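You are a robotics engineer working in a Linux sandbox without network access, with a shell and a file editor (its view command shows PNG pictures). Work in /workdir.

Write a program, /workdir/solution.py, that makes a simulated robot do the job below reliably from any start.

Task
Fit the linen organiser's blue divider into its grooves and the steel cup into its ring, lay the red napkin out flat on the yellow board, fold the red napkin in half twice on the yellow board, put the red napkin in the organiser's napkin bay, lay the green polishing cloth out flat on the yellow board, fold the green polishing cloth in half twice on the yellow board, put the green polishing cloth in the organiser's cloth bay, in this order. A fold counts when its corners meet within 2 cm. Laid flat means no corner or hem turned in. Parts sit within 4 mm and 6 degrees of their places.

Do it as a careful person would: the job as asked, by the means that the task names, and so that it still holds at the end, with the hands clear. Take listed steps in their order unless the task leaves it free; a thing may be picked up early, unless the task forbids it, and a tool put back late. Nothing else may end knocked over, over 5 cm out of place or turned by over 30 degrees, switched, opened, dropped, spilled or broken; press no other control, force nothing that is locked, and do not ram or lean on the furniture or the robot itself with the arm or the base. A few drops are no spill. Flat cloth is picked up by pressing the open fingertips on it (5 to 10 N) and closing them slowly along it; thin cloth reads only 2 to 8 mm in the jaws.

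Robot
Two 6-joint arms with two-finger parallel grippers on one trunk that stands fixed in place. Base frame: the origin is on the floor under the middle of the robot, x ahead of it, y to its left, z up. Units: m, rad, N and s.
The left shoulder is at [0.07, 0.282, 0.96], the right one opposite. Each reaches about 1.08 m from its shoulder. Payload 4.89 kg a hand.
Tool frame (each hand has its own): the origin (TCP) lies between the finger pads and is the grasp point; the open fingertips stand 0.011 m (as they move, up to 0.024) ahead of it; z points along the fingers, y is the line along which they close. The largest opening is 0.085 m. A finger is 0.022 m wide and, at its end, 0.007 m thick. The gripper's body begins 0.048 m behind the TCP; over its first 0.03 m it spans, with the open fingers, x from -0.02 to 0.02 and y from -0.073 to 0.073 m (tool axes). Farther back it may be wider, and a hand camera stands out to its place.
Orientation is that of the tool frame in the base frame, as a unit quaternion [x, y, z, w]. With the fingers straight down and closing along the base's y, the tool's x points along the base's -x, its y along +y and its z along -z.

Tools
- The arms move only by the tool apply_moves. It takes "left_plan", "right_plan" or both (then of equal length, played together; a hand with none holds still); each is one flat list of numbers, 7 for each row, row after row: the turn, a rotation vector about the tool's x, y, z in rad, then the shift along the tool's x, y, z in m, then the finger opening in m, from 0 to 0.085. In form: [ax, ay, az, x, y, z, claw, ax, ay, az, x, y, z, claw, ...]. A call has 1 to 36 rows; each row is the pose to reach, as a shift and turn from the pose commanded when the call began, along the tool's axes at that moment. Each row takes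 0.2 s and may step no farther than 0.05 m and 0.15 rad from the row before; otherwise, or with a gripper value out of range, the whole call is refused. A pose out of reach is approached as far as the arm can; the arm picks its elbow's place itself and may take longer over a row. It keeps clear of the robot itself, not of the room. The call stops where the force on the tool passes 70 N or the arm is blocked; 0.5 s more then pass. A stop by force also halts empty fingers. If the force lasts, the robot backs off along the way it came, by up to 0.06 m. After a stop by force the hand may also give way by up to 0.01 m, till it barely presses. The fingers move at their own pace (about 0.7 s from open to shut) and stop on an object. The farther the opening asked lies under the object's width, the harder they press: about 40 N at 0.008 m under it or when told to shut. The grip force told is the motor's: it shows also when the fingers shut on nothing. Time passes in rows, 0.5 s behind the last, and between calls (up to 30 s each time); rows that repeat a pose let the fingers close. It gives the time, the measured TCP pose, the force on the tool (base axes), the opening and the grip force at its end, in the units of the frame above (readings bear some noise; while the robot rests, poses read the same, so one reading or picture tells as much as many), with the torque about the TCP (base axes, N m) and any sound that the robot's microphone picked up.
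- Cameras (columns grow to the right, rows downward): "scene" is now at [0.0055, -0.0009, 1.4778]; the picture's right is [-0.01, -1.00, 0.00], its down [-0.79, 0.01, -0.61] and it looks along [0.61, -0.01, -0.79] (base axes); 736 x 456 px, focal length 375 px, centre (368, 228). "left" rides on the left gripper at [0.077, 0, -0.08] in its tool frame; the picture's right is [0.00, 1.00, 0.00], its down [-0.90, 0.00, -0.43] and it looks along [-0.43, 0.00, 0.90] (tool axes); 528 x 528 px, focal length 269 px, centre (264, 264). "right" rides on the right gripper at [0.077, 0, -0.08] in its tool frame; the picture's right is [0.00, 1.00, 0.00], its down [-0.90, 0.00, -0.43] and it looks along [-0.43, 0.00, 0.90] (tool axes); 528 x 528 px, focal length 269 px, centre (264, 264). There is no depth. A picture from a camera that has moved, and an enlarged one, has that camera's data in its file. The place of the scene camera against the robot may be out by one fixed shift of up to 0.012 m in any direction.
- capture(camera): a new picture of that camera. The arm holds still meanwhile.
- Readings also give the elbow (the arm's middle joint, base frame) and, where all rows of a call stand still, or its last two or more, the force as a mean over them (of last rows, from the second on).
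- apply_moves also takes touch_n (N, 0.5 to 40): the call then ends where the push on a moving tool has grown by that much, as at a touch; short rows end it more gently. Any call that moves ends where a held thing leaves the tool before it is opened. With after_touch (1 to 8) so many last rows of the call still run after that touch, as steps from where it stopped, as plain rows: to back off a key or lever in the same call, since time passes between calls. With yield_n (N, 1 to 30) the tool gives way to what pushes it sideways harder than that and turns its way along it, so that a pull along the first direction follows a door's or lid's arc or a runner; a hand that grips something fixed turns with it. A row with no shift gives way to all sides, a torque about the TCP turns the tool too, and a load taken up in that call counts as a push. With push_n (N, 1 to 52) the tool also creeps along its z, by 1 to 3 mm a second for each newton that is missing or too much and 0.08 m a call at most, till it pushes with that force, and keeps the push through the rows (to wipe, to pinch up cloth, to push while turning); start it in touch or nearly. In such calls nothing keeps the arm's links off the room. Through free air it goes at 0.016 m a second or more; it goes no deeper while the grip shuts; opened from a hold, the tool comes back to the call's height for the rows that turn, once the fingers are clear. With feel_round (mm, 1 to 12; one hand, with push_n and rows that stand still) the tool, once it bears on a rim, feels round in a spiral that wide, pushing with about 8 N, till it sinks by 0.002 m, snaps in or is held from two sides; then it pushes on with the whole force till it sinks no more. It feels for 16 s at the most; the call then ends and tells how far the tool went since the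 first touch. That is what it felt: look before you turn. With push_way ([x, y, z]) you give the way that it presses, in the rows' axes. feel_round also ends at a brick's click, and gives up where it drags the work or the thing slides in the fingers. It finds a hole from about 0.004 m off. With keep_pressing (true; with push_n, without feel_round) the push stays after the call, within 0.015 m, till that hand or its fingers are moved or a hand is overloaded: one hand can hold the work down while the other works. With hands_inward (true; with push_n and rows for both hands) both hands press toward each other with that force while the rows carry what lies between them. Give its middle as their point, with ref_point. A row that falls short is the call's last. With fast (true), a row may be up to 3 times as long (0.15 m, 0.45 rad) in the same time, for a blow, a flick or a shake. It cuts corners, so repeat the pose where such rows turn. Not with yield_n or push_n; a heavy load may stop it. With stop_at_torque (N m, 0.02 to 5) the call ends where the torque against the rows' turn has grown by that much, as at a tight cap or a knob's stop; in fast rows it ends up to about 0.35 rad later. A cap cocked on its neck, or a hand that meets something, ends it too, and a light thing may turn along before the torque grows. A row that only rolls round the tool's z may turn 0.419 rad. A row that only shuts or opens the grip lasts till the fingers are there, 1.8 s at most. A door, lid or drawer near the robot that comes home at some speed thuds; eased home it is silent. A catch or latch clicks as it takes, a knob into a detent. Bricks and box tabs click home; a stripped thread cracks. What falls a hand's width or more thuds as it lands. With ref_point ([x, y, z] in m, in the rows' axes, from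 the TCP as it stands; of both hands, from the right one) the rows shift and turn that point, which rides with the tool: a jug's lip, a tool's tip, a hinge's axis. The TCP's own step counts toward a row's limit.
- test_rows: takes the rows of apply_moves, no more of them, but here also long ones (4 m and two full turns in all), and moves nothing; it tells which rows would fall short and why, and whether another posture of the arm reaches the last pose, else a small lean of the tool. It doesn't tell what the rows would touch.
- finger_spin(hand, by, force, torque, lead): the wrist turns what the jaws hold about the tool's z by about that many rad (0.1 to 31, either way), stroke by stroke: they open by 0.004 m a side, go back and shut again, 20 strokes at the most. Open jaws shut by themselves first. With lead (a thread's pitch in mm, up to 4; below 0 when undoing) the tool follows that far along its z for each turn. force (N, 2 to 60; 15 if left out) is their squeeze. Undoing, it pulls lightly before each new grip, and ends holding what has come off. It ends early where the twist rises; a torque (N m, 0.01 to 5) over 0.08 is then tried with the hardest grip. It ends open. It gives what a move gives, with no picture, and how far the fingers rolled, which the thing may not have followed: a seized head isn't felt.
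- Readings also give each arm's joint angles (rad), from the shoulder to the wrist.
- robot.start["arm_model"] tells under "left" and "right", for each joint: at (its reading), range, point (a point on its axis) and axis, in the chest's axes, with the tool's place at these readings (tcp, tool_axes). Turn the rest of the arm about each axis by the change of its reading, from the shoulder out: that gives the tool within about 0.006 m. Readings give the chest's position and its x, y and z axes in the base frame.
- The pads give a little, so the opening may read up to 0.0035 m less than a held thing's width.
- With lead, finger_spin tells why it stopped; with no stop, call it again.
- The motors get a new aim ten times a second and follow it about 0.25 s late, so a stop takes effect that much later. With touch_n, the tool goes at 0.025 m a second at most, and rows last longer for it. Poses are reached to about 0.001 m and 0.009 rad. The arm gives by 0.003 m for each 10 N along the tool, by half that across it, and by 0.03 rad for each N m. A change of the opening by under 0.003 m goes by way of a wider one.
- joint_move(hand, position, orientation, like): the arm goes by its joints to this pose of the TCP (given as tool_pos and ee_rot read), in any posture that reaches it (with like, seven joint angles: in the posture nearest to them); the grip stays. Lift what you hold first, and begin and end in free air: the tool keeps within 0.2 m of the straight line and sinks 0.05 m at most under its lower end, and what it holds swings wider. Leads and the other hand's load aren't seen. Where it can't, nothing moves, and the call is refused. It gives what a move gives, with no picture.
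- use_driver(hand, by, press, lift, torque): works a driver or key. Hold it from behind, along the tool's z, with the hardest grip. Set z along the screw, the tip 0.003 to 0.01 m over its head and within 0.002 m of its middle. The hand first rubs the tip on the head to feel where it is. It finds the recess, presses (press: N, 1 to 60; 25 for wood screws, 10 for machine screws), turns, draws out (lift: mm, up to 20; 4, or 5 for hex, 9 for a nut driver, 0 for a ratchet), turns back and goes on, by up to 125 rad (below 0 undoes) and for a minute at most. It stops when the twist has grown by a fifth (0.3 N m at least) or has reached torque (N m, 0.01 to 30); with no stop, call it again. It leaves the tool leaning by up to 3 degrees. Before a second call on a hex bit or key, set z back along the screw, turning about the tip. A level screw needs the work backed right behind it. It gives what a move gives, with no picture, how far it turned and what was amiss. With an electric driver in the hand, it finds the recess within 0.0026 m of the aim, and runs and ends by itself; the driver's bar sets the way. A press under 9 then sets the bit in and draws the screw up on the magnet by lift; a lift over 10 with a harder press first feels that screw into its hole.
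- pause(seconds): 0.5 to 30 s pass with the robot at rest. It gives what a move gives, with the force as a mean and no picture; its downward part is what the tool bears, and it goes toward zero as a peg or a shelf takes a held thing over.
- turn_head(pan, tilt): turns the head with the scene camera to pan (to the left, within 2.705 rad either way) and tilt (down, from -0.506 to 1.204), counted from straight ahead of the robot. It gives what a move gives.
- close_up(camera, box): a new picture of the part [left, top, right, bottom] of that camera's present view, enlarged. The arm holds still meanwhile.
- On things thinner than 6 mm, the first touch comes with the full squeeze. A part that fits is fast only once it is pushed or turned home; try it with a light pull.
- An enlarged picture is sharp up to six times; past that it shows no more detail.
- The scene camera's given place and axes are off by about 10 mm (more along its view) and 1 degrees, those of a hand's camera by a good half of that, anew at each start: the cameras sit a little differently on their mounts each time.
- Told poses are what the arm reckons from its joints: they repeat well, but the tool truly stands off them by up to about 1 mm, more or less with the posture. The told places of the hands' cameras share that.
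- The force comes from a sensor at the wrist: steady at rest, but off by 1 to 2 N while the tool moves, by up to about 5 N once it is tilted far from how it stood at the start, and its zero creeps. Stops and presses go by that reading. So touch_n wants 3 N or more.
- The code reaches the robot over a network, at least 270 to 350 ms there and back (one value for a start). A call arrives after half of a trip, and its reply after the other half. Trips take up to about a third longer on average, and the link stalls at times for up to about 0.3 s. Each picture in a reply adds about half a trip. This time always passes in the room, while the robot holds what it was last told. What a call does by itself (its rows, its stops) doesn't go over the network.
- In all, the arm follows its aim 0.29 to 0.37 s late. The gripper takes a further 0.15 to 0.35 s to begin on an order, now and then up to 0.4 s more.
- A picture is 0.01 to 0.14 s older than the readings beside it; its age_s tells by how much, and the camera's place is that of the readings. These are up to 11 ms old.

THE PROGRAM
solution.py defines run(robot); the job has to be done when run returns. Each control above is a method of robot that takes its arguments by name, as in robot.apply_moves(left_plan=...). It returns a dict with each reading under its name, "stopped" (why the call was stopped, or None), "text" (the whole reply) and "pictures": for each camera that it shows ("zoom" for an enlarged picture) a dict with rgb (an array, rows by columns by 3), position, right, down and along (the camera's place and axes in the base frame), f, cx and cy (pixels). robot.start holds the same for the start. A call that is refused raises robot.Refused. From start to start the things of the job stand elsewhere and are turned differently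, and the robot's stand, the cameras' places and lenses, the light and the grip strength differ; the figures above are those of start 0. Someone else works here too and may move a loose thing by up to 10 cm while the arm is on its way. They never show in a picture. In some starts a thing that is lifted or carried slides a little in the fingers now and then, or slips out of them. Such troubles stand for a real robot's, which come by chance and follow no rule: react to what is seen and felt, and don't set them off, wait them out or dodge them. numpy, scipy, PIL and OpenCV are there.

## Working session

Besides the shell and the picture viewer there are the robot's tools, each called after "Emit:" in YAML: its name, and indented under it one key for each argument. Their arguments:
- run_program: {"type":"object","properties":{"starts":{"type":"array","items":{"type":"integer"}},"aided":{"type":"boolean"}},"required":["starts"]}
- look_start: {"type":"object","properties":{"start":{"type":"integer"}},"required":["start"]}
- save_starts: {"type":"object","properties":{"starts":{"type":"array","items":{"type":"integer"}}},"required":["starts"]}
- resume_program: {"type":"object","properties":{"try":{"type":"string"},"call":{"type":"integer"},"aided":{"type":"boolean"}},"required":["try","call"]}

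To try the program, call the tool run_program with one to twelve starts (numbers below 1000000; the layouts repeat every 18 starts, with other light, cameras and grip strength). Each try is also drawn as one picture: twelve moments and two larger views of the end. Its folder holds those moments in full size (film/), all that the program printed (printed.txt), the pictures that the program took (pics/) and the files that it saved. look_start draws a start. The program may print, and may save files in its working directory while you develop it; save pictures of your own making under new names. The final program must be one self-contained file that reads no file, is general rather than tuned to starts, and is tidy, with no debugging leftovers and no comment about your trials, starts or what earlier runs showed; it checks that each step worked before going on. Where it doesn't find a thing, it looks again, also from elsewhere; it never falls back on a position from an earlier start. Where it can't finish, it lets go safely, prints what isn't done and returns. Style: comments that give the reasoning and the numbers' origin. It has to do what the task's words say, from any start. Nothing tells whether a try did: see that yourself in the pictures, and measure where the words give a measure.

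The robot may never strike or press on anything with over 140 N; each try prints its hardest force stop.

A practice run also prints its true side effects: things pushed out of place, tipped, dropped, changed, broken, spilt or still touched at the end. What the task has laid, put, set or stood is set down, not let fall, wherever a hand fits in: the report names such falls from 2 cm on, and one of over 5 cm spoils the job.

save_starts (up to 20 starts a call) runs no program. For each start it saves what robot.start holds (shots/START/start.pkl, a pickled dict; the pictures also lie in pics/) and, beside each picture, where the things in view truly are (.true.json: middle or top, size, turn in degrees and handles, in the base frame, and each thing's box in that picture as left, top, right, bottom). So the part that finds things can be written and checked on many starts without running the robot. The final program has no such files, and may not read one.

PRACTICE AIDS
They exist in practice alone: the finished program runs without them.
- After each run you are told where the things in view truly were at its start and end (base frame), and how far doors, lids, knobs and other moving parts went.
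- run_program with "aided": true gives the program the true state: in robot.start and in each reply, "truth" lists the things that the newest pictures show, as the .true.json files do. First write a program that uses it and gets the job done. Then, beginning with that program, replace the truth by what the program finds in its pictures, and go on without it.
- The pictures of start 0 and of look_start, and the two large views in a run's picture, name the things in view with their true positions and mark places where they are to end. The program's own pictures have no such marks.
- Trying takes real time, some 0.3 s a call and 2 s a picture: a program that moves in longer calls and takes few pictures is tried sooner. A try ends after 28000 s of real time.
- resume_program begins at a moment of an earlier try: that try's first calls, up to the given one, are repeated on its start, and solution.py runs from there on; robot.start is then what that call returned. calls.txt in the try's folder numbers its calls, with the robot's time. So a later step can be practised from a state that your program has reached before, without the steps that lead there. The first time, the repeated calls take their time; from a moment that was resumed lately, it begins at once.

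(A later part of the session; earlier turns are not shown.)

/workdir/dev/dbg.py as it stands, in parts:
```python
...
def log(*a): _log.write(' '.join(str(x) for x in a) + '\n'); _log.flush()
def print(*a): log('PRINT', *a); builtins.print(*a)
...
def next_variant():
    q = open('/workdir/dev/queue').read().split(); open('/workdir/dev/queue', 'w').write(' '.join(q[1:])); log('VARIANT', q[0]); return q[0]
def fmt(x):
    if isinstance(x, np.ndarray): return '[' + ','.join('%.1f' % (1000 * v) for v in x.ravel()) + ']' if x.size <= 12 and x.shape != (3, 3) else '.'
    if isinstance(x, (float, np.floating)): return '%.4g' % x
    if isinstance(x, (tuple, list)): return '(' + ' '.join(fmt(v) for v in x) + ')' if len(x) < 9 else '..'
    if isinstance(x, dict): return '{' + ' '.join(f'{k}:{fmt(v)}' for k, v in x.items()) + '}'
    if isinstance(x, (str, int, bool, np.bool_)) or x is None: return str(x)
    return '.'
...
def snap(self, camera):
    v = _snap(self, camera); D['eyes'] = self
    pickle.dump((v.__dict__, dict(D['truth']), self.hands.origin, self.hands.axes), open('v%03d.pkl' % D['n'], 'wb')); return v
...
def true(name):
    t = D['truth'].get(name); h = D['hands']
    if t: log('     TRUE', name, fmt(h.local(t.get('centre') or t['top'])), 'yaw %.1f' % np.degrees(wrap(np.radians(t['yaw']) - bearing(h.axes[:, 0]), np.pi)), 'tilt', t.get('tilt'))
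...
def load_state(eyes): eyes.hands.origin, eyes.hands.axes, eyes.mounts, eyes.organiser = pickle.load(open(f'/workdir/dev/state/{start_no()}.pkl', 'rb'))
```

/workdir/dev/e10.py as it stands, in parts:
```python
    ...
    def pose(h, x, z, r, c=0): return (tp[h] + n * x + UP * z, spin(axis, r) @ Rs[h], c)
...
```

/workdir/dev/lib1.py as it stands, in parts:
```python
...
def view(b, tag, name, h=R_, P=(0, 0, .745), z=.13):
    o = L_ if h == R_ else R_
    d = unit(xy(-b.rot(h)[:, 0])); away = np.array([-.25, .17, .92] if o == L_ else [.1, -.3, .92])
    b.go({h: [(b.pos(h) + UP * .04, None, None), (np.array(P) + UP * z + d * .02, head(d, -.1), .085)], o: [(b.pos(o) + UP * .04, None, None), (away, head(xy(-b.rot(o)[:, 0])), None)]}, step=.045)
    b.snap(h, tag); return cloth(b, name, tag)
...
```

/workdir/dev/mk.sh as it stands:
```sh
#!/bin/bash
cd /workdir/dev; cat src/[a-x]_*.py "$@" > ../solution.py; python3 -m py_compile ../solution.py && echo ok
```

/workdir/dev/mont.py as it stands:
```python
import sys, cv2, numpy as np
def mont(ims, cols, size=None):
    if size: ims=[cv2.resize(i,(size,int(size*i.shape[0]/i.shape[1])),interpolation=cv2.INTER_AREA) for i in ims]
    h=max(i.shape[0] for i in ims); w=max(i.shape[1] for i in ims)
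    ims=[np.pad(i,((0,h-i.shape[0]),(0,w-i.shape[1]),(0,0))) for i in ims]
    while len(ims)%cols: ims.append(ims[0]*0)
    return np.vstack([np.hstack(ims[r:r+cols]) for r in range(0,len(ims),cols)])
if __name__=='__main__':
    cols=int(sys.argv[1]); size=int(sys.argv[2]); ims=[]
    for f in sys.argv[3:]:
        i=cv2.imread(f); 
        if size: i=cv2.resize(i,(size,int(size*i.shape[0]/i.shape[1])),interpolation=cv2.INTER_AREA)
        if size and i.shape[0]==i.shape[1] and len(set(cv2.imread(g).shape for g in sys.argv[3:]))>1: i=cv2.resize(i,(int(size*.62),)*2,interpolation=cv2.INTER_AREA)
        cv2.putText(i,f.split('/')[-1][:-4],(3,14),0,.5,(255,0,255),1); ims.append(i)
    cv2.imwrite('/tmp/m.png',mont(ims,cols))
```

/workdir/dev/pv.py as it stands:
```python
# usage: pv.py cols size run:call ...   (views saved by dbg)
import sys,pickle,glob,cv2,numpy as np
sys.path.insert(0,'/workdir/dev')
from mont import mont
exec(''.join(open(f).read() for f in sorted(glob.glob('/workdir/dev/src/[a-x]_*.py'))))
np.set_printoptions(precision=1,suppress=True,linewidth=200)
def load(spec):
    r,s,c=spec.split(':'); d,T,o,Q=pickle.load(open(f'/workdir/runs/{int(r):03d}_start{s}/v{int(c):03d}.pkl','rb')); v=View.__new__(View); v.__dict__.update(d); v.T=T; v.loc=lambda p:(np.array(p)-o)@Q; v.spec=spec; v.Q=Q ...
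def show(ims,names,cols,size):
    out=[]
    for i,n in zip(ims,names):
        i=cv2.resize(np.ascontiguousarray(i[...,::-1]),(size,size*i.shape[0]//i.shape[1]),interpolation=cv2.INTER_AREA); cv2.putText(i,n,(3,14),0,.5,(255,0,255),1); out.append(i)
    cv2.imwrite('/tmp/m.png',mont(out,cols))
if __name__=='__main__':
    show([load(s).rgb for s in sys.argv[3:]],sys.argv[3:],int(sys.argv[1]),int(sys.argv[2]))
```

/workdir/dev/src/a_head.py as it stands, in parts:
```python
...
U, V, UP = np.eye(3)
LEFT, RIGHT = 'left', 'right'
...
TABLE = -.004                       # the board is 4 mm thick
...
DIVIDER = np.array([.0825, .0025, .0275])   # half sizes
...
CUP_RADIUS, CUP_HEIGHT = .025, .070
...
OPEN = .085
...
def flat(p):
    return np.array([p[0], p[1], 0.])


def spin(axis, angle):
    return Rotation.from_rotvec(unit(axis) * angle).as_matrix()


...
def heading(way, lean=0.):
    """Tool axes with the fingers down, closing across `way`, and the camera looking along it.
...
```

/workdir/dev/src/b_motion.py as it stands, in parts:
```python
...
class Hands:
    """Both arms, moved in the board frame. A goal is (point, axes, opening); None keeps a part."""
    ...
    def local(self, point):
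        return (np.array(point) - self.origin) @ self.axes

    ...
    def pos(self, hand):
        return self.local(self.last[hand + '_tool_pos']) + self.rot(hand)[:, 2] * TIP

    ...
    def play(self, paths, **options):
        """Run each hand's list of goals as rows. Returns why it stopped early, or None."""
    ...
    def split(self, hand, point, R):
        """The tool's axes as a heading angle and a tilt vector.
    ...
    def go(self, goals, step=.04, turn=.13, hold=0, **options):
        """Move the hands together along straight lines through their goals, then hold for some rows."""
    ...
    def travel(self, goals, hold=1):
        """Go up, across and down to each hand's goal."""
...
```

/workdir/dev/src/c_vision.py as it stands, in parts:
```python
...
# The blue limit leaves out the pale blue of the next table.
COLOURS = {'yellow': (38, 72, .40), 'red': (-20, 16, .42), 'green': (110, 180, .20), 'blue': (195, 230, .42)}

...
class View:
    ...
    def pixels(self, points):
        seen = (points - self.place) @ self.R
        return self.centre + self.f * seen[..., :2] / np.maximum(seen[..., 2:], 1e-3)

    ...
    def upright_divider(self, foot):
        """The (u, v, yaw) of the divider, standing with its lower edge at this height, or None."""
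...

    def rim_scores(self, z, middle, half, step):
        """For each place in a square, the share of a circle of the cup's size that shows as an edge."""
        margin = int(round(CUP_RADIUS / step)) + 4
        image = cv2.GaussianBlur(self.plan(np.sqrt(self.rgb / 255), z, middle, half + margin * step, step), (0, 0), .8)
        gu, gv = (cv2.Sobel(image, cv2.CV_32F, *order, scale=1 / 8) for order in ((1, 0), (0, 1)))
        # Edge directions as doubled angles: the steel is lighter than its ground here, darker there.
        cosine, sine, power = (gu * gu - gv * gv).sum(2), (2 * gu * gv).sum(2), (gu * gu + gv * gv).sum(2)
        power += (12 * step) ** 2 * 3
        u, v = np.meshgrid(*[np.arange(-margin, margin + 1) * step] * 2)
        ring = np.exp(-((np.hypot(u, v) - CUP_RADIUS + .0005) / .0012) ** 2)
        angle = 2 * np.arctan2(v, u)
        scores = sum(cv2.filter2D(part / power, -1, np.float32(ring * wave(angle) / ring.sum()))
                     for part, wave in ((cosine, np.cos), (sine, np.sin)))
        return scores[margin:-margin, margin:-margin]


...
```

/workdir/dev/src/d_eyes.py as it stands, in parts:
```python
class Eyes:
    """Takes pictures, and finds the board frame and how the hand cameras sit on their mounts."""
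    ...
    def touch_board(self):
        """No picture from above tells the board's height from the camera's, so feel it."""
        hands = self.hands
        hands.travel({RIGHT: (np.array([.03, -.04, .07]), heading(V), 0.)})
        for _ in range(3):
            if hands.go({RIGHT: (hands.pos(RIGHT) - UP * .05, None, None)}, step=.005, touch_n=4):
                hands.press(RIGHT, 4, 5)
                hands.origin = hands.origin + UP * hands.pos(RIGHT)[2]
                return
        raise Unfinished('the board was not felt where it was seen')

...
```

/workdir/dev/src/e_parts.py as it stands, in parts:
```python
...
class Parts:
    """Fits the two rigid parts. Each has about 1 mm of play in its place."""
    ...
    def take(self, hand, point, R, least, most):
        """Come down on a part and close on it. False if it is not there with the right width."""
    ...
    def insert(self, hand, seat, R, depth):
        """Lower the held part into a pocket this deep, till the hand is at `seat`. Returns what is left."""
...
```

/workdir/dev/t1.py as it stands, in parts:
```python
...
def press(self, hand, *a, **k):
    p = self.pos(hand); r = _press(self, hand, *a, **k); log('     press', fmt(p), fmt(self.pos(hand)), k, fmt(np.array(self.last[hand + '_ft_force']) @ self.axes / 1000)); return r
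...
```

View /tmp/m.png

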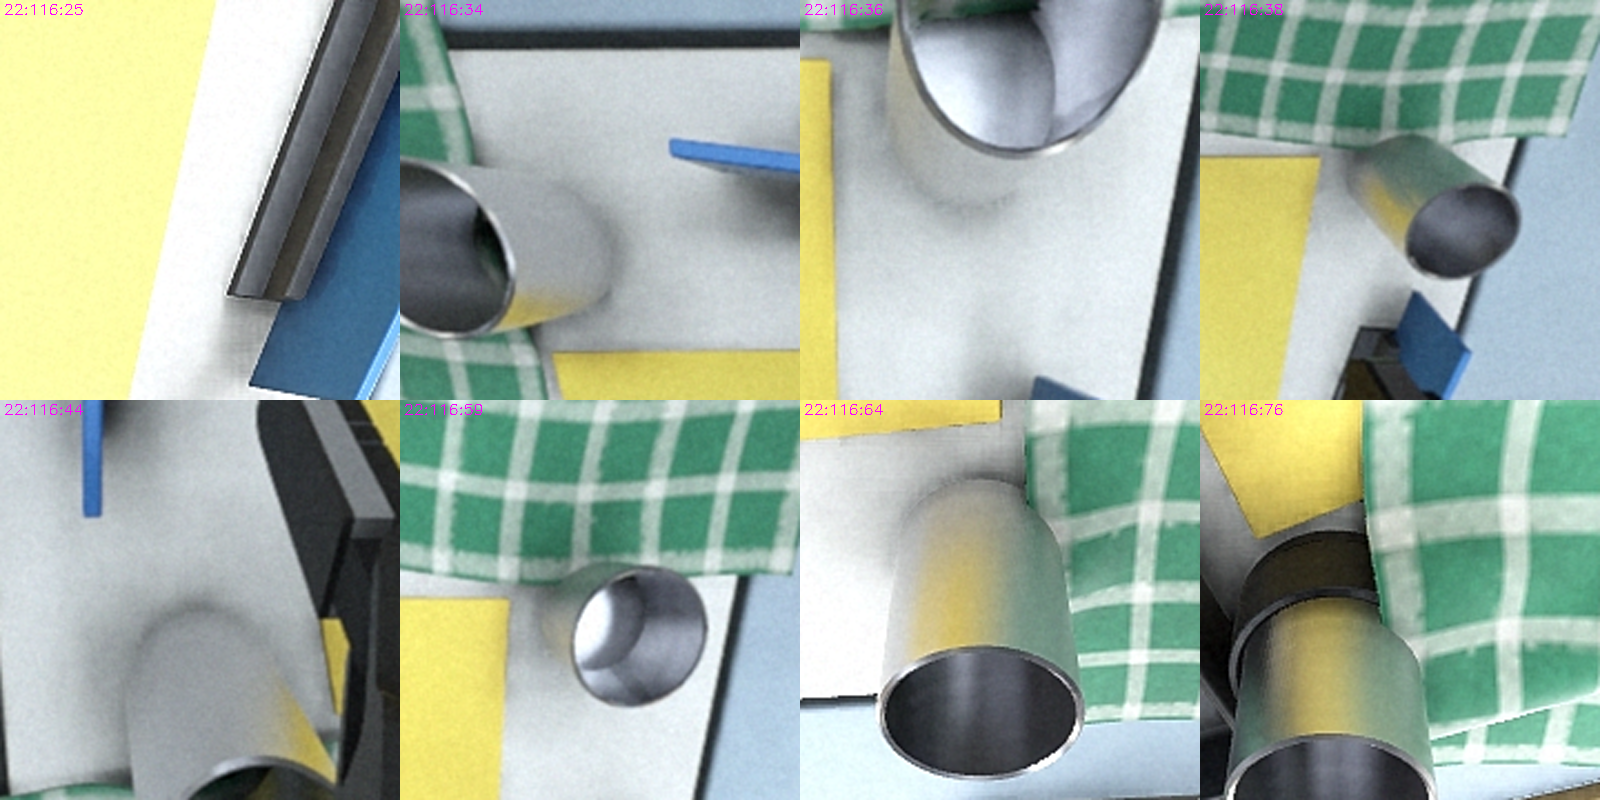

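```bash
cd /workdir
python3 - <<'E'
p='dev/src/c_vision.py'; s=open(p).read()
s=s.replace("'yellow': (38, 72, .40)","'yellow': (40, 72, .24)")
a=s.index("    def rim_scores")
s=s[:a]+'''    def divider_ends(self, pose, foot):
        """Where the divider's top edge ends, along its length from `pose`; nan for an end out of view."""
        turn, along = spin(UP, pose[2]), np.arange(-.11, .11, .0002)
        line = flat(pose) + UP * (foot + 2 * DIVIDER[2]) + np.outer(along, turn @ U)
        where = np.float32([self.pixels(line + turn @ V * side) for side in (-.001, 0, .001)])
        blue = cv2.remap(np.float32(self.rgb[..., 2]) - self.rgb[..., 0], where[..., 0], where[..., 1],
                         cv2.INTER_LINEAR, borderValue=np.nan).mean(0)
        ends = []
        for order in (slice(None), slice(None, None, -1)):
            strength = np.nan_to_num(blue[order])
            near = np.argmax(strength > 45)
            # Half way between the ground and the edge's own blue, 2 to 5 mm inside.
            level = (strength[near + 10:near + 25].mean() + strength[max(near - 20, 0)]) / 2 if near < 600 else np.inf
            first = np.argmax(strength > level)
            ends.append(along[order][first] if first > 10 and np.isfinite(blue[order][first - 10]) else np.nan)
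        return np.array(ends)

'''+s[a:]
open(p,'w').write(s)
E
python3 - <<'E'
import sys; sys.path.insert(0,'/workdir/dev')
from pv import *
for s,foot in [(x,.002) for x in '22:100:34 22:101:35 22:102:35 22:103:35 22:104:35 22:104:42 22:116:44 22:100:32 22:102:32 22:116:42'.split()]+[('22:100:39',.0403),('22:102:40',.0403),('22:103:40',.0385),('22:116:49',.0398),('22:116:57',.001),('22:103:51',.001),('22:100:50',.001)]:
    v=load(s); p=v.upright_divider(foot); e=v.divider_ends(p,foot); t=v.loc(v.T['divider']['centre'])
    print(s,p*1000,e*1000,'len %.1f'%((e[1]-e[0])*1000),'u %.1f'%((p[0]+e.mean())*1000),'true',t*1000)
E
cat > dev/t2.py <<'E'
def tcloth(name):
    t = D['truth'][name]; h = D['hands']; log('     TRUE', name[:3], *[fmt(h.local(c)) for c in t['own_corners']], t['lies_open'])
def run(robot):
    hands = Hands(robot); eyes = Eyes(hands); load_state(eyes); X = next_variant(); hands.claw[RIGHT] = 0; G = 'green polishing cloth'
    try:
        p = hands.pos(RIGHT); hands.go({RIGHT: [(p + UP * .005, None, None), (p + UP * .005 + U * .04, None, None)]}, step=.01, hold=2); eyes.snap(RIGHT); tcloth(G)
        hands.travel({LEFT: (np.array([-.31, .17, .02]), heading(U, .15), .06)}); hands.press(LEFT, 7, 10)
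        for i in range(4):
            hands.go({RIGHT: (hands.pos(RIGHT) + U * .012 + UP * (.01 if X == 'up' else 0), None, None)}, step=.004, hold=3); eyes.snap(RIGHT); tcloth(G); log(hands.last['right_ft_force'], hands.last['left_ft_force']); true('straw cup')
    except Exception: log(traceback.format_exc())
E
dev/mk.sh dbg.py t2.py; echo flat > dev/queue; sed -n 60,70p runs/022_start116/calls.txt | cut -c1-100
```

```text
22:100:34 [  9.4 202.8 169.4] [-79.2  83.2] len 162.4 u 11.4 true [ 11.1 203.1  28.7]
22:101:35 [  4.4 195.4  21.8] [-80.6  83.4] len 164.0 u 5.8 true [  4.  196.2  28.8]
22:102:35 [  1.5 201.9  -3.1] [-80.6  83.2] len 163.8 u 2.8 true [  1.8 200.8  29.1]
22:103:35 [ -7.6 201.3 110.9] [-81.6  82.8] len 164.4 u -7.0 true [ -4.  200.1  28.8]
22:104:35 [  8.8 195.1 -41.3] [-82.8  81.4] len 164.2 u 8.1 true [  7.7 196.6  29.3]
22:104:42 [  8.6 195.2 -40.3] [-82.4  81.6] len 164.0 u 8.2 true [  7.7 196.6  29.3]
22:116:44 [  13.6  205.8 -107.2] [-82.8  81.8] len 164.6 u 13.1 true [ 11.9 206.7  29.1]
22:100:32 [ 11.3 199.6 161.3] [-80.4  32.6] len 113.0 u -12.6 true [ 11.1 203.1  28.7]
22:102:32 [  0.3 197.7   7.1] [nan nan] len nan u nan true [  1.8 200.8  29.1]
22:116:42 [  15.6  204.1 -113.2] [-85.   79.2] len 164.2 u 12.7 true [ 11.9 206.7  29.1]
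22:100:39 [273.1  39.    7.5] [-93.  nan] len nan u nan true [260.5  38.   67.7]
22:102:40 [284.   37.2  -5.3] [-104.2   58.8] len 163.0 u 261.3 true [260.3  36.4  68.1]
22:103:40 [264.7  38.8   2.5] [-86.2   nan] len nan u nan true [262.6  36.7  64.8]
22:116:49 [260.1  36.6  -0.6] [-62.2  82. ] len 144.2 u 270.0 true [258.9  37.7  68.1]
22:116:57 [260.   36.2   8.4] [-82.6  81.6] len 164.2 u 259.5 true [258.9  36.3  28.1]
22:103:51 [253.1  44.  112.3] [-82.2  82.6] len 164.8 u 253.3 true [256.2  43.1  27.8]
22:100:50 [252.3  35.3   4.3] [-89.   83.6] len 172.6 u 249.6 true [250.6  35.2  43.7]
ok
60 125.2 s apply_moves
61 125.5 s capture
62 128.4 s apply_moves
63 132.6 s apply_moves
64 132.9 s capture
65 134.5 s apply_moves
66 137.2 s apply_moves
67 139.7 s apply_moves
68 143.7 s apply_moves
69 145.3 s apply_moves
70 146.8 s apply_moves
```

Emit:
resume_program:
  try: "022_start116"
  call: 67
  aided: true

```text
start 116: the program ran to its end; ended at 159 s after 12 calls; force stops 0; side effects: straw cup is still touched; picture: runs/023_start116/film.png
truly, at the start (base frame, m): divider middle [0.911, 0.092, 0.773], turned -51.0 degrees; straw cup middle [0.788, 0.189, 0.775], turned 136.0 degrees; red napkin middle [0.517, 0.116, 0.74], its own corners [[0.341, 0.119, 0.717], [0.5, -0.06, 0.739], [0.69, 0.106, 0.741], [0.527, 0.288, 0.729]], 100% lying open; yellow board top [0.757, -0.045, 0.744], turned -45.0 degrees; organiser's napkin bay top [0.905, -0.264, 0.745], turned -45.0 degrees; green polishing cloth middle [0.656, 0.266, 0.739], its own corners [[0.473, 0.259, 0.716], [0.647, 0.082, 0.742], [0.837, 0.263, 0.741], [0.666, 0.436, 0.71]], 100% lying open; organiser's cloth bay top [1.028, -0.141, 0.745], turned -45.0 degrees
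truly, at the end (base frame, m): divider middle [0.966, -0.203, 0.772], turned -45.0 degrees; straw cup middle [0.849, 0.128, 0.779], turned 136.0 degrees; red napkin middle [0.516, 0.117, 0.74], its own corners [[0.341, 0.119, 0.717], [0.5, -0.06, 0.739], [0.69, 0.106, 0.741], [0.524, 0.291, 0.734]], 100% lying open; yellow board top [0.757, -0.045, 0.744], turned -45.0 degrees; green polishing cloth middle [0.723, 0.215, 0.742], its own corners [[0.534, 0.234, 0.741], [0.698, 0.032, 0.745], [0.903, 0.194, 0.741], [0.739, 0.396, 0.741]], 100% lying open; organiser's cloth bay top [1.028, -0.142, 0.745], turned -45.0 degrees; divider rest middle [0.918, 0.088, 0.75], turned -50.0 degrees; valve spring middle [1.039, 0.134, 0.763], turned 135.0 degrees; plunger middle [1.096, 0.191, 0.777], turned 135.0 degrees; chamber seal middle [1.1, 0.074, 0.761], turned 135.0 degrees; drying board middle [1.1, 0.131, 0.756], turned 45.0 degrees; chamber seal middle [1.156, 0.131, 0.761], turned 135.0 degrees; linen organiser middle [0.946, -0.182, 0.757], turned -45.0 degrees; measure leaflet middle [0.991, 0.494, 0.873], turned 45.0 degrees
```

Emit:
save_starts:
  starts: [200,201,202,203,204,205,206,207,208,209,210,211,212,213,214,215,216,217,218,219]

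```text
shots/200: start.pkl, pics/000_scene.true.json, pics/000_right.true.json, pics/000_left.true.json
shots/201: start.pkl, pics/000_scene.true.json, pics/000_right.true.json, pics/000_left.true.json
shots/202: start.pkl, pics/000_scene.true.json, pics/000_right.true.json, pics/000_left.true.json
shots/203: start.pkl, pics/000_scene.true.json, pics/000_right.true.json, pics/000_left.true.json
shots/204: start.pkl, pics/000_scene.true.json, pics/000_right.true.json, pics/000_left.true.json
shots/205: start.pkl, pics/000_scene.true.json, pics/000_right.true.json, pics/000_left.true.json
shots/206: start.pkl, pics/000_scene.true.json, pics/000_right.true.json, pics/000_left.true.json
shots/207: start.pkl, pics/000_scene.true.json, pics/000_right.true.json, pics/000_left.true.json
shots/208: start.pkl, pics/000_scene.true.json, pics/000_right.true.json, pics/000_left.true.json
shots/209: start.pkl, pics/000_scene.true.json, pics/000_right.true.json, pics/000_left.true.json
shots/210: start.pkl, pics/000_scene.true.json, pics/000_right.true.json, pics/000_left.true.json
shots/211: start.pkl, pics/000_scene.true.json, pics/000_right.true.json, pics/000_left.true.json
shots/212: start.pkl, pics/000_scene.true.json, pics/000_right.true.json, pics/000_left.true.json
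shots/213: start.pkl, pics/000_scene.true.json, pics/000_right.true.json, pics/000_left.true.json
shots/214: start.pkl, pics/000_scene.true.json, pics/000_right.true.json, pics/000_left.true.json
shots/215: start.pkl, pics/000_scene.true.json, pics/000_right.true.json, pics/000_left.true.json
shots/216: start.pkl, pics/000_scene.true.json, pics/000_right.true.json, pics/000_left.true.json
shots/217: start.pkl, pics/000_scene.true.json, pics/000_right.true.json, pics/000_left.true.json
shots/218: start.pkl, pics/000_scene.true.json, pics/000_right.true.json, pics/000_left.true.json
shots/219: start.pkl, pics/000_scene.true.json, pics/000_right.true.json, pics/000_left.true.json
```

```bash
cd /workdir; cut -c1-200 runs/023*/log.txt; python3 dev/pv.py 5 320 $(ls runs/023*/v*.pkl | sed 's/.*v0*\([0-9]*\).pkl/23:116:\1/')
```

```text
VARIANT flat
     TRUE gre [-399.4,34.5,-0.9] [-140.7,14.0,3.1] [-115.9,274.2,-2.9] [-374.7,294.7,-9.9] 1.0
     TRUE gre [-389.5,37.3,-1.9] [-130.1,14.7,1.1] [-103.2,274.1,-2.9] [-362.7,296.8,-4.9] 1.0
[0.3, -0.8, -1.3] [-0.2, -0.3, 0.4]
     TRUE straw cup [-92.8,188.6,35.1] yaw 0.8 tilt 0
     TRUE gre [-378.2,38.7,-1.9] [-119.5,14.0,1.1] [-91.2,273.4,-2.9] [-349.9,299.6,-2.9] 1.0
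[-0.2, -1.1, -1.5] [0.0, 0.0, 0.5]
     TRUE straw cup [-81.5,188.5,35.1] yaw 0.8 tilt 0
     TRUE gre [-367.6,40.8,-1.9] [-108.9,14.7,1.1] [-78.5,273.4,-2.9] [-337.9,300.2,-2.9] 1.0
[0.1, -1.3, -0.9] [-0.1, 0.0, 0.4]
     TRUE straw cup [-68.8,188.5,35.1] yaw 0.8 tilt 0
     TRUE gre [-355.6,41.5,-2.9] [-96.8,13.9,1.1] [-65.7,273.3,-2.9] [-324.5,300.9,-2.9] 1.0
[0.2, -1.2, -1.2] [-0.2, 0.0, 0.4]
     TRUE straw cup [-57.5,188.5,35.1] yaw 0.8 tilt 0
```

View /tmp/m.png

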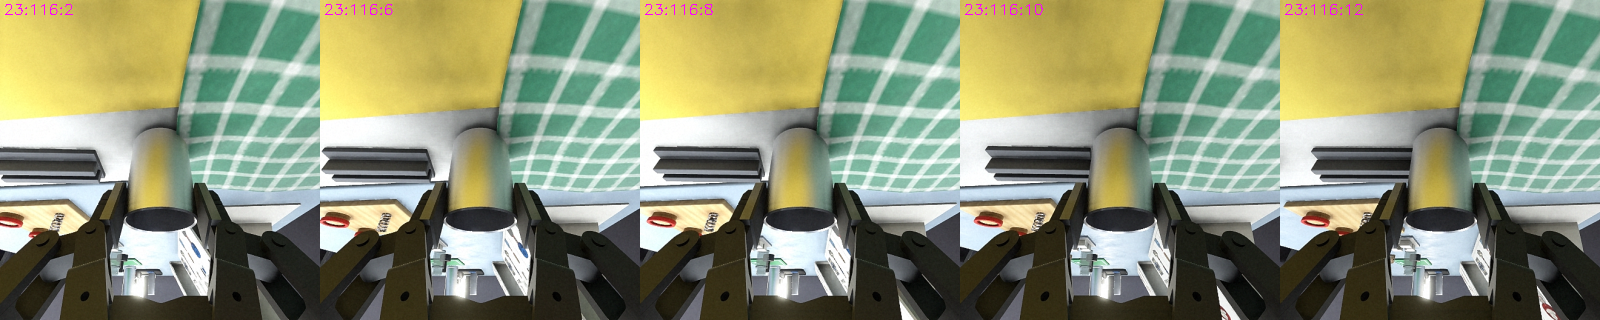

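```bash
cd /workdir; python3 - <<'E'
p='dev/t2.py'; s=open(p).read()
s=s.replace("p + UP * .005, None, None), (p + UP * .005 + U * .04","p + UP * .005, None, None), (p + UP * .005 + U * .025").replace("hands.press(LEFT, 7, 10)","hands.go({LEFT: (hands.pos(LEFT) - UP * .026, None, None)}, step=.01); hands.press(LEFT, 7, 8, keep_pressing=True)").replace("U * .012 + UP * (.01 if X == 'up' else 0)","U * .01 + UP * (.01 if X == 'up' else 0)")
open(p,'w').write(s)
import sys; sys.path.insert(0,'/workdir/dev')
from pv import *
ims=[];names=[]
for s in ['22:103:24','22:100:23','22:104:22','22:102:23']:
    v=load(s); ims+=[cv2.resize(v.rgb[290:400,110:220],(400,400),interpolation=cv2.INTER_CUBIC),cv2.resize(v.rgb[290:400,308:418],(400,400),interpolation=cv2.INTER_CUBIC)]; names+=[s,s]
show([(255*(i/255)**.6).astype('uint8') for i in ims],names,4,400)
E
dev/mk.sh dbg.py t2.py; echo flat > dev/queue
```

```text
ok
```

View /tmp/m.png

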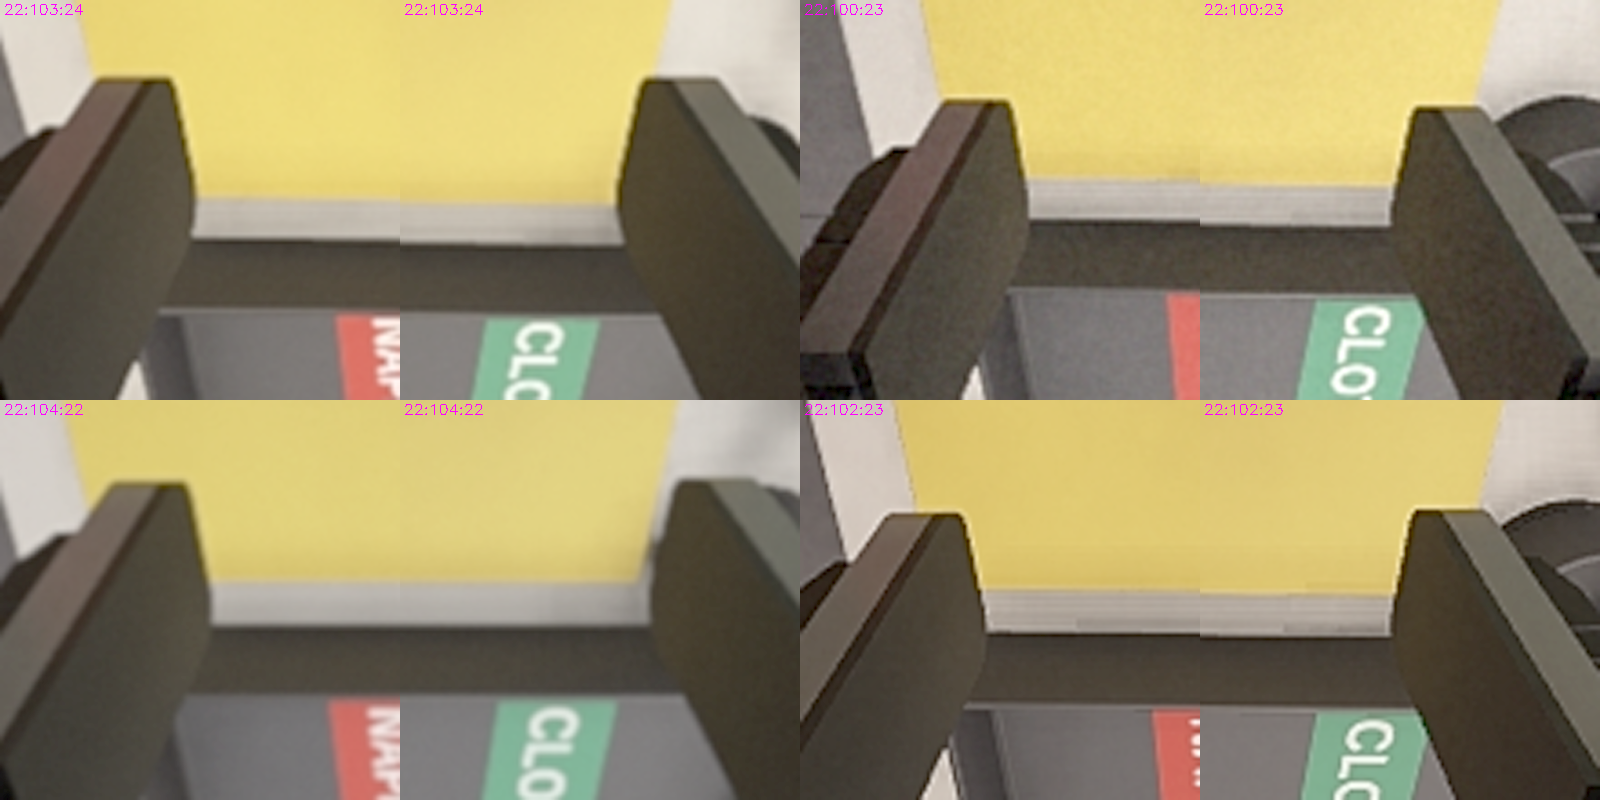

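Emit:
resume_program:
  try: "022_start116"
  call: 67
  aided: true

```text
start 116: the program ran to its end; ended at 160 s after 13 calls; force stops 0; side effects: straw cup is still touched; green cloth is still touched; picture: runs/025_start116/film.png
truly, at the start (base frame, m): divider middle [0.911, 0.092, 0.773], turned -51.0 degrees; straw cup middle [0.788, 0.189, 0.775], turned 136.0 degrees; red napkin middle [0.517, 0.116, 0.74], its own corners [[0.341, 0.119, 0.717], [0.5, -0.06, 0.739], [0.69, 0.106, 0.741], [0.527, 0.288, 0.729]], 100% lying open; yellow board top [0.757, -0.045, 0.744], turned -45.0 degrees; organiser's napkin bay top [0.905, -0.264, 0.745], turned -45.0 degrees; green polishing cloth middle [0.656, 0.266, 0.739], its own corners [[0.473, 0.259, 0.716], [0.647, 0.082, 0.742], [0.837, 0.263, 0.741], [0.666, 0.436, 0.71]], 100% lying open; organiser's cloth bay top [1.028, -0.141, 0.745], turned -45.0 degrees
truly, at the end (base frame, m): straw cup middle [0.828, 0.152, 0.779], turned 139.0 degrees; red napkin middle [0.516, 0.116, 0.74], its own corners [[0.341, 0.119, 0.717], [0.5, -0.06, 0.739], [0.69, 0.106, 0.741], [0.524, 0.291, 0.734]], 100% lying open; yellow board top [0.757, -0.045, 0.744], turned -45.0 degrees; green polishing cloth middle [0.689, 0.248, 0.743], its own corners [[0.502, 0.261, 0.743], [0.679, 0.076, 0.747], [0.856, 0.23, 0.741], [0.694, 0.422, 0.736]], 95% lying open; divider rest middle [0.911, 0.092, 0.75], turned -51.0 degrees; valve spring middle [1.039, 0.134, 0.763], turned 135.0 degrees; drying board middle [1.1, 0.131, 0.756], turned 45.0 degrees; chamber seal middle [1.1, 0.074, 0.761], turned 135.0 degrees; chamber seal middle [1.156, 0.131, 0.761], turned 135.0 degrees; linen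 organiser middle [0.946, -0.182, 0.757], turned -45.0 degrees; measure leaflet middle [0.991, 0.494, 0.873], turned 45.0 degrees
```

```bash
cd /workdir; cut -c1-200 runs/024*/log.txt; ls runs/022_start10[0234]/v*
```

```text
runs/022_start100/v001.pkl
runs/022_start100/v008.pkl
runs/022_start100/v010.pkl
runs/022_start100/v012.pkl
runs/022_start100/v014.pkl
runs/022_start100/v016.pkl
runs/022_start100/v018.pkl
runs/022_start100/v021.pkl
runs/022_start100/v023.pkl
runs/022_start100/v025.pkl
runs/022_start100/v027.pkl
runs/022_start100/v029.pkl
runs/022_start100/v032.pkl
runs/022_start100/v034.pkl
runs/022_start100/v039.pkl
runs/022_start100/v050.pkl
runs/022_start100/v052.pkl
runs/022_start100/v054.pkl
runs/022_start100/v056.pkl
runs/022_start100/v068.pkl
runs/022_start102/v001.pkl
runs/022_start102/v008.pkl
runs/022_start102/v010.pkl
runs/022_start102/v012.pkl
runs/022_start102/v014.pkl
runs/022_start102/v016.pkl
runs/022_start102/v018.pkl
runs/022_start102/v021.pkl
runs/022_start102/v023.pkl
runs/022_start102/v025.pkl
runs/022_start102/v027.pkl
runs/022_start102/v029.pkl
runs/022_start102/v032.pkl
runs/022_start102/v035.pkl
runs/022_start102/v040.pkl
runs/022_start102/v051.pkl
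runs/022_start102/v054.pkl
runs/022_start102/v056.pkl
runs/022_start102/v058.pkl
runs/022_start102/v070.pkl
runs/022_start103/v001.pkl
runs/022_start103/v009.pkl
runs/022_start103/v011.pkl
runs/022_start103/v013.pkl
runs/022_start103/v015.pkl
runs/022_start103/v017.pkl
runs/022_start103/v019.pkl
runs/022_start103/v022.pkl
runs/022_start103/v024.pkl
runs/022_start103/v026.pkl
runs/022_start103/v028.pkl
runs/022_start103/v030.pkl
runs/022_start103/v033.pkl
runs/022_start103/v035.pkl
runs/022_start103/v040.pkl
runs/022_start103/v051.pkl
runs/022_start103/v053.pkl
runs/022_start103/v055.pkl
runs/022_start103/v057.pkl
runs/022_start103/v070.pkl
runs/022_start104/v001.pkl
runs/022_start104/v007.pkl
runs/022_start104/v009.pkl
runs/022_start104/v011.pkl
runs/022_start104/v013.pkl
runs/022_start104/v015.pkl
runs/022_start104/v017.pkl
runs/022_start104/v020.pkl
runs/022_start104/v022.pkl
runs/022_start104/v024.pkl
runs/022_start104/v026.pkl
runs/022_start104/v028.pkl
runs/022_start104/v032.pkl
runs/022_start104/v035.pkl
runs/022_start104/v042.pkl
runs/022_start104/v049.pkl
runs/022_start104/v056.pkl
runs/022_start104/v063.pkl
runs/022_start104/v070.pkl
runs/022_start104/v077.pkl
runs/022_start104/v084.pkl
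runs/022_start104/v092.pkl
runs/022_start104/v094.pkl
runs/022_start104/v097.pkl
runs/022_start104/v104.pkl
runs/022_start104/v111.pkl
runs/022_start104/v118.pkl
runs/022_start104/v125.pkl
runs/022_start104/v132.pkl
runs/022_start104/v139.pkl
runs/022_start104/v146.pklcut: 'runs/024*/log.txt': No such file or directory
```

```bash
cd /workdir; cut -c1-200 runs/025*/log.txt; python3 dev/pv.py 5 320 $(ls runs/025*/v*.pkl | sed 's/.*v0*\([0-9]*\).pkl/25:116:\1/')
```

```text
VARIANT flat
     TRUE gre [-411.5,29.6,-7.9] [-153.4,14.1,1.1] [-133.6,274.9,-2.9] [-391.7,289.1,-14.9] 1.0
     TRUE gre [-409.3,33.1,-4.9] [-151.3,21.8,1.1] [-127.3,272.8,-2.9] [-382.5,289.7,-11.9] 1.0
[-1.8, 0.9, -1.3] [1.2, -1.8, 7.1]
     TRUE straw cup [-111.2,188.6,35.1] yaw 1.8 tilt 0
     TRUE gre [-406.5,34.5,-4.9] [-149.8,26.1,2.1] [-122.3,272.1,-2.9] [-376.1,289.0,-9.9] 0.98
[-6.6, 5.5, -1.7] [4.3, -5.7, 8.0]
     TRUE straw cup [-104.9,189.3,36.1] yaw 1.8 tilt 1
     TRUE gre [-405.1,36.0,-3.9] [-147.0,28.9,3.1] [-125.2,262.2,-2.9] [-376.1,287.6,-8.9] 0.96
[-7.9, 7.0, -2.0] [6.0, -7.9, 7.8]
     TRUE straw cup [-96.4,189.3,36.1] yaw 1.8 tilt 2
     TRUE gre [-397.3,38.1,-1.9] [-141.3,31.7,3.1] [-123.7,266.4,-2.9] [-374.7,287.6,-7.9] 0.95
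[-11.0, 10.3, -2.1] [9.8, -10.3, 6.7]
     TRUE straw cup [-89.3,190.7,35.1] yaw 3.8 tilt 5
```

View /tmp/m.png

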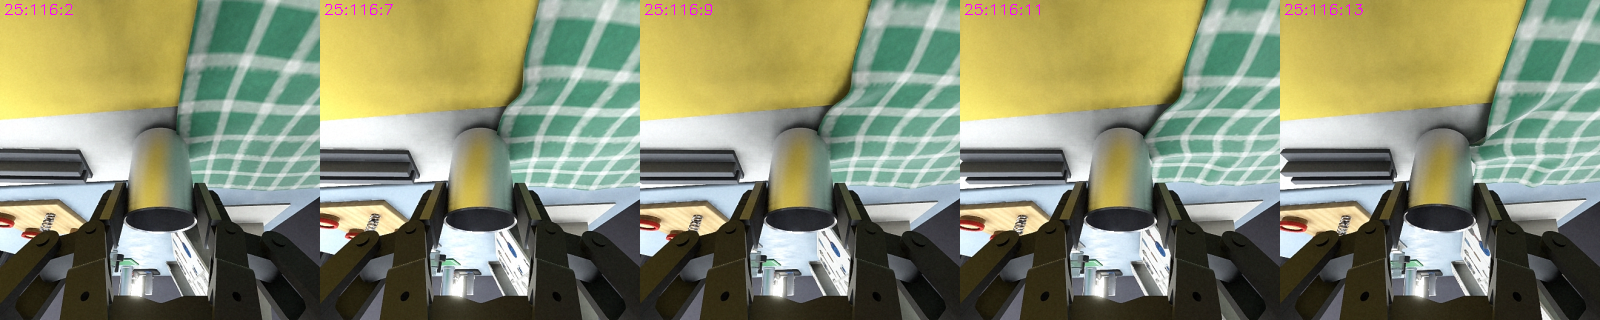

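```bash
cd /workdir; cat >> dev/dbg.py <<'E'
RED_, GREEN_ = 'red napkin', 'green polishing cloth'
def tcloth(name, tag=''):
    t = D['truth'].get(name); h = D['hands']
    if not t: return
    c = h.local(t['own_corners']); d = lambda i, j: round(1000 * np.linalg.norm(c[i] - c[j]))
    log('     TRUE', tag, name[:3], *['%d,%d,%d' % tuple((x * 1000).round()) for x in c], 'top', round((t['top_z'] - h.origin[2]) * 1000), 'open', t['lies_open'], '| 01,23:', d(0, 1), d(2, 3), '03,12:', d(0, 3), d(1, 2), '02,13:', d(0, 2), d(1, 3))
E
cat > dev/t2.py <<'E'
def run(robot):
    hands = Hands(robot); eyes = Eyes(hands); load_state(eyes); parts = Parts(hands, eyes)
    try:
        place = np.array([-.1437, .188, 0]); point = place + UP * (TABLE + CUP_HEIGHT - .026); R = heading(-U, .5)
        hands.travel({LEFT: (point + UP * .055, R, OPEN)}); log(parts.take(LEFT, point, R, .044, .054))
        hands.go({LEFT: (point + UP * .003 + U * .02, None, None)}, step=.01, hold=2); eyes.snap(LEFT); tcloth(GREEN_)
        pivot = place - U * .005 + UP * TABLE; p = hands.pos(LEFT)
        poses = [(pivot + UP * .008 * a / 1.4 + spin(-V, a) @ (p - pivot), spin(-V, a) @ R, 0.) for a in np.linspace(.1, 1.4, 14)]
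        hands.play({LEFT: poses + poses[-1:]}); eyes.snap(LEFT); tcloth(GREEN_); true('straw cup')
        for i in range(2):
            hands.go({LEFT: (hands.pos(LEFT) + U * .04, None, None)}, step=.01, hold=2); eyes.snap(LEFT); tcloth(GREEN_); log(hands.last['left_ft_force'])
        hands.go({LEFT: (point + U * .03 + UP * .03, R, None)}, step=.01, hold=2); eyes.snap(LEFT); tcloth(GREEN_); true('straw cup')
    except Exception: log(traceback.format_exc())
E
dev/mk.sh dbg.py t2.py
```

```text
ok
```

Emit:
resume_program:
  try: "022_start116"
  call: 61
  aided: true

```text
start 116: the program ran to its end; ended at 156 s after 14 calls; force stops 0; side effects: straw cup is still touched; picture: runs/026_start116/film.png
truly, at the start (base frame, m): divider middle [0.911, 0.092, 0.773], turned -51.0 degrees; straw cup middle [0.788, 0.189, 0.775], turned 136.0 degrees; red napkin middle [0.517, 0.116, 0.74], its own corners [[0.341, 0.119, 0.717], [0.5, -0.06, 0.739], [0.69, 0.106, 0.741], [0.527, 0.288, 0.729]], 100% lying open; yellow board top [0.757, -0.045, 0.744], turned -45.0 degrees; organiser's napkin bay top [0.905, -0.264, 0.745], turned -45.0 degrees; green polishing cloth middle [0.656, 0.266, 0.739], its own corners [[0.473, 0.259, 0.716], [0.647, 0.082, 0.742], [0.837, 0.263, 0.741], [0.666, 0.436, 0.71]], 100% lying open; organiser's cloth bay top [1.028, -0.141, 0.745], turned -45.0 degrees
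truly, at the end (base frame, m): divider middle [0.966, -0.203, 0.772], turned -45.0 degrees; straw cup middle [0.809, 0.168, 0.805], turned 136.0 degrees; red napkin middle [0.517, 0.116, 0.74], its own corners [[0.341, 0.119, 0.717], [0.5, -0.06, 0.739], [0.69, 0.106, 0.741], [0.525, 0.291, 0.734]], 100% lying open; yellow board top [0.757, -0.045, 0.744], turned -45.0 degrees; organiser's napkin bay top [0.905, -0.265, 0.745], turned -45.0 degrees; green polishing cloth middle [0.693, 0.245, 0.744], its own corners [[0.504, 0.263, 0.743], [0.671, 0.086, 0.741], [0.868, 0.216, 0.749], [0.713, 0.423, 0.738]], 97% lying open; organiser's cloth bay top [1.028, -0.142, 0.745], turned -45.0 degrees; divider rest middle [0.911, 0.092, 0.75], turned -51.0 degrees; valve spring middle [1.039, 0.134, 0.763], turned 135.0 degrees; drying board middle [1.1, 0.131, 0.756], turned 45.0 degrees; chamber seal middle [1.1, 0.074, 0.761], turned 135.0 degrees; measure leaflet middle [0.991, 0.494, 0.873], turned 45.0 degrees; linen organiser middle [0.946, -0.182, 0.757], turned -45.0 degrees
```

```bash
cd /workdir; d=$(ls -d runs/* | tail -1); cut -c1-200 $d/log.txt; python3 dev/pv.py 5 320 $(ls $d/v*.pkl | sed 's/runs.\([0-9]*\)_start\([0-9]*\).v\([0-9]*\).pkl/\1:\2:\3/')
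```

```text
True
     TRUE  gre -414,26,-11 -155,18,-2 -138,274,-3 -396,285,-18 top 11 open 1.0 | 01,23: 259 259 03,12: 259 256 02,13: 371 360
     TRUE  gre -413,27,-11 -155,18,-3 -139,271,4 -395,285,-18 top 18 open 1.0 | 01,23: 258 257 03,12: 259 254 02,13: 368 359
     TRUE straw cup [-181.9,187.4,35.1] yaw 3.8 tilt 80
     TRUE  gre -414,26,-11 -155,18,-3 -139,273,5 -395,286,-18 top 22 open 1.0 | 01,23: 259 258 03,12: 260 255 02,13: 370 360
[-0.8, 0.4, 0.7]
     TRUE  gre -408,36,-4 -154,20,-2 -122,271,7 -378,297,-12 top 26 open 1.0 | 01,23: 254 259 03,12: 263 253 02,13: 371 356
[-0.6, -0.2, 0.6]
     TRUE  gre -397,41,-1 -154,33,-3 -106,264,5 -362,302,-6 top 36 open 0.97 | 01,23: 243 259 03,12: 263 236 02,13: 367 340
     TRUE straw cup [-114.0,188.6,61.1] yaw 0.8 tilt 0
```

View /tmp/m.png

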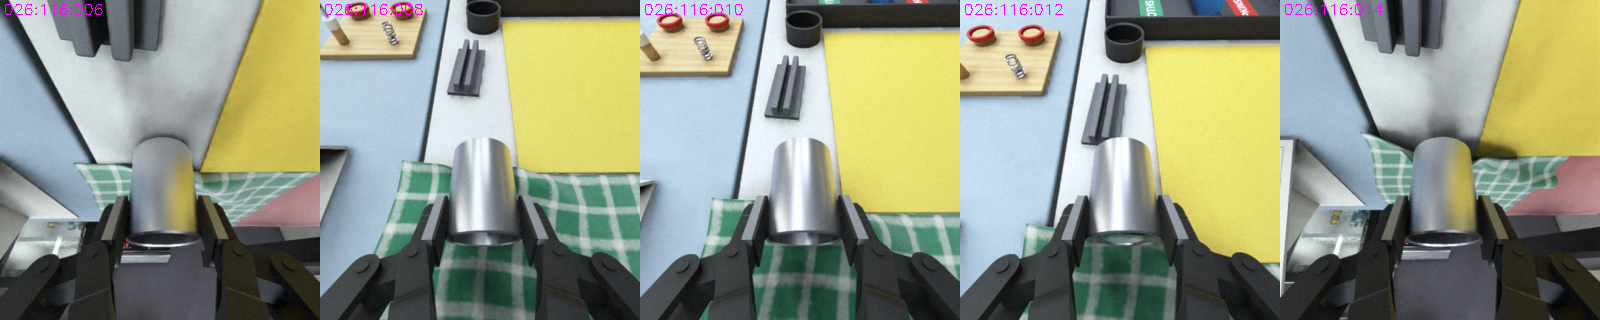

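```bash
cd /workdir; python3 - <<'E'
p='dev/t2.py'; s=open(p).read()
s=s.replace("heading(-U, .5)","heading(-U, .6)").replace("UP * .008 * a / 1.4","UP * (.022 * (a / 1.8) ** 3)").replace("np.linspace(.1, 1.4, 14)","np.linspace(.1, 1.8, 18)").replace("range(2)","range(3)").replace("point + U * .03 + UP * .03","point + U * .05 + UP * .03")
open(p,'w').write(s)
E
dev/mk.sh dbg.py t2.py; cat > dev/lv.sh <<'E'
#!/bin/bash
# last run: log and views
cd /workdir; d=$(ls -d runs/* | tail -1); cut -c1-200 $d/log.txt; python3 dev/pv.py ${1:-5} ${2:-320} $(ls $d/v*.pkl | sed 's/runs.\([0-9]*\)_start\([0-9]*\).v\([0-9]*\).pkl/\1:\2:\3/')
E
chmod +x dev/lv.sh
```

```text
ok
```

Emit:
resume_program:
  try: "022_start116"
  call: 61
  aided: true

```text
start 116: the program ran to its end; ended at 159 s after 16 calls; force stops 0; side effects: straw cup is still touched; picture: runs/027_start116/film.png
truly, at the start (base frame, m): divider middle [0.911, 0.092, 0.773], turned -51.0 degrees; straw cup middle [0.788, 0.189, 0.775], turned 136.0 degrees; red napkin middle [0.517, 0.116, 0.74], its own corners [[0.341, 0.119, 0.717], [0.5, -0.06, 0.739], [0.69, 0.106, 0.741], [0.527, 0.288, 0.729]], 100% lying open; yellow board top [0.757, -0.045, 0.744], turned -45.0 degrees; organiser's napkin bay top [0.905, -0.264, 0.745], turned -45.0 degrees; green polishing cloth middle [0.656, 0.266, 0.739], its own corners [[0.473, 0.259, 0.716], [0.647, 0.082, 0.742], [0.837, 0.263, 0.741], [0.666, 0.436, 0.71]], 100% lying open; organiser's cloth bay top [1.028, -0.141, 0.745], turned -45.0 degrees
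truly, at the end (base frame, m): divider middle [0.966, -0.203, 0.772], turned -45.0 degrees; straw cup middle [0.821, 0.156, 0.8], turned 136.0 degrees; red napkin middle [0.517, 0.116, 0.74], its own corners [[0.341, 0.119, 0.717], [0.5, -0.06, 0.739], [0.69, 0.106, 0.741], [0.524, 0.291, 0.734]], 100% lying open; yellow board top [0.757, -0.045, 0.744], turned -45.0 degrees; organiser's napkin bay top [0.905, -0.265, 0.745], turned -45.0 degrees; green polishing cloth middle [0.705, 0.234, 0.743], its own corners [[0.516, 0.25, 0.742], [0.691, 0.057, 0.745], [0.88, 0.206, 0.741], [0.721, 0.412, 0.741]], 100% lying open; organiser's cloth bay top [1.028, -0.142, 0.745], turned -45.0 degrees; divider rest middle [0.911, 0.092, 0.75], turned -51.0 degrees; drying board middle [1.1, 0.131, 0.756], turned 45.0 degrees; chamber seal middle [1.1, 0.074, 0.761], turned 135.0 degrees; linen organiser middle [0.946, -0.182, 0.757], turned -45.0 degrees; measure leaflet middle [0.991, 0.494, 0.873], turned 45.0 degrees
```

```bash
/workdir/dev/lv.sh 6 260
```

```text
True
     c5 TEXT left hand out of reach, approached as far as the arm can: row 2 (row 2: joint 3 at its end (1 is at the shoulder); short by 0.01 m and 0.0 rad)
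     TRUE  gre -416,21,-19 -162,14,-2 -150,274,-3 -404,276,-28 top 3 open 1.0 | 01,23: 254 255 03,12: 255 260 02,13: 367 357
     TRUE  gre -415,22,-19 -160,14,-2 -151,274,11 -402,276,-28 top 20 open 1.0 | 01,23: 255 255 03,12: 254 260 02,13: 366 357
     TRUE straw cup [-186.9,186.7,29.1] yaw -1.2 tilt 103
     TRUE  gre -416,24,-17 -160,13,-2 -145,274,0 -399,279,-26 top 11 open 1.0 | 01,23: 257 255 03,12: 256 261 02,13: 369 358
[-0.9, -0.7, 4.7]
     c11 TEXT the left forearm leant on something, up to 99 N
     c11 TEXT hardest press of base, trunk or arm so far: 76 N
     c11 TEXT stops so far: 1
     c11 TEXT stopped in row 6 (left hand): the arm was blocked (forearm on something outside); the commanded pose is now the measured one
     TRUE  gre -411,27,-11 -153,15,1 -137,274,-3 -395,285,-17 top 10 open 1.0 | 01,23: 258 258 03,12: 258 259 02,13: 369 362
[-1.3, -1.0, 6.4]
     c13 TEXT the left forearm leant on something, up to 117 N
     c13 TEXT hardest press of base, trunk or arm so far: 92 N
     c13 TEXT stops so far: 2
     c13 TEXT stopped in row 3 (left hand): the arm was blocked (forearm on something outside); the commanded pose is now the measured one
     TRUE  gre -411,29,-11 -153,18,1 -137,274,-3 -395,285,-18 top 11 open 1.0 | 01,23: 259 258 03,12: 257 257 02,13: 368 361
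[-1.8, -2.3, 9.3]
     c15 TEXT left hand out of reach, approached as far as the arm can: row 14 (row 14: joint 3 at its end (1 is at the shoulder); short by 0.009 m and 0.157 rad)
     c15 TEXT the left forearm leant on something, up to 97 N
     c15 TEXT hardest press of base, trunk or arm so far: 92 N
     c15 TEXT stops so far: 2
     TRUE  gre -380,40,-2 -119,27,1 -91,266,-3 -349,300,-3 top 29 open 1.0 | 01,23: 261 260 03,12: 261 241 02,13: 367 356
     TRUE straw cup [-97.1,188.6,56.1] yaw 0.8 tilt 6
```

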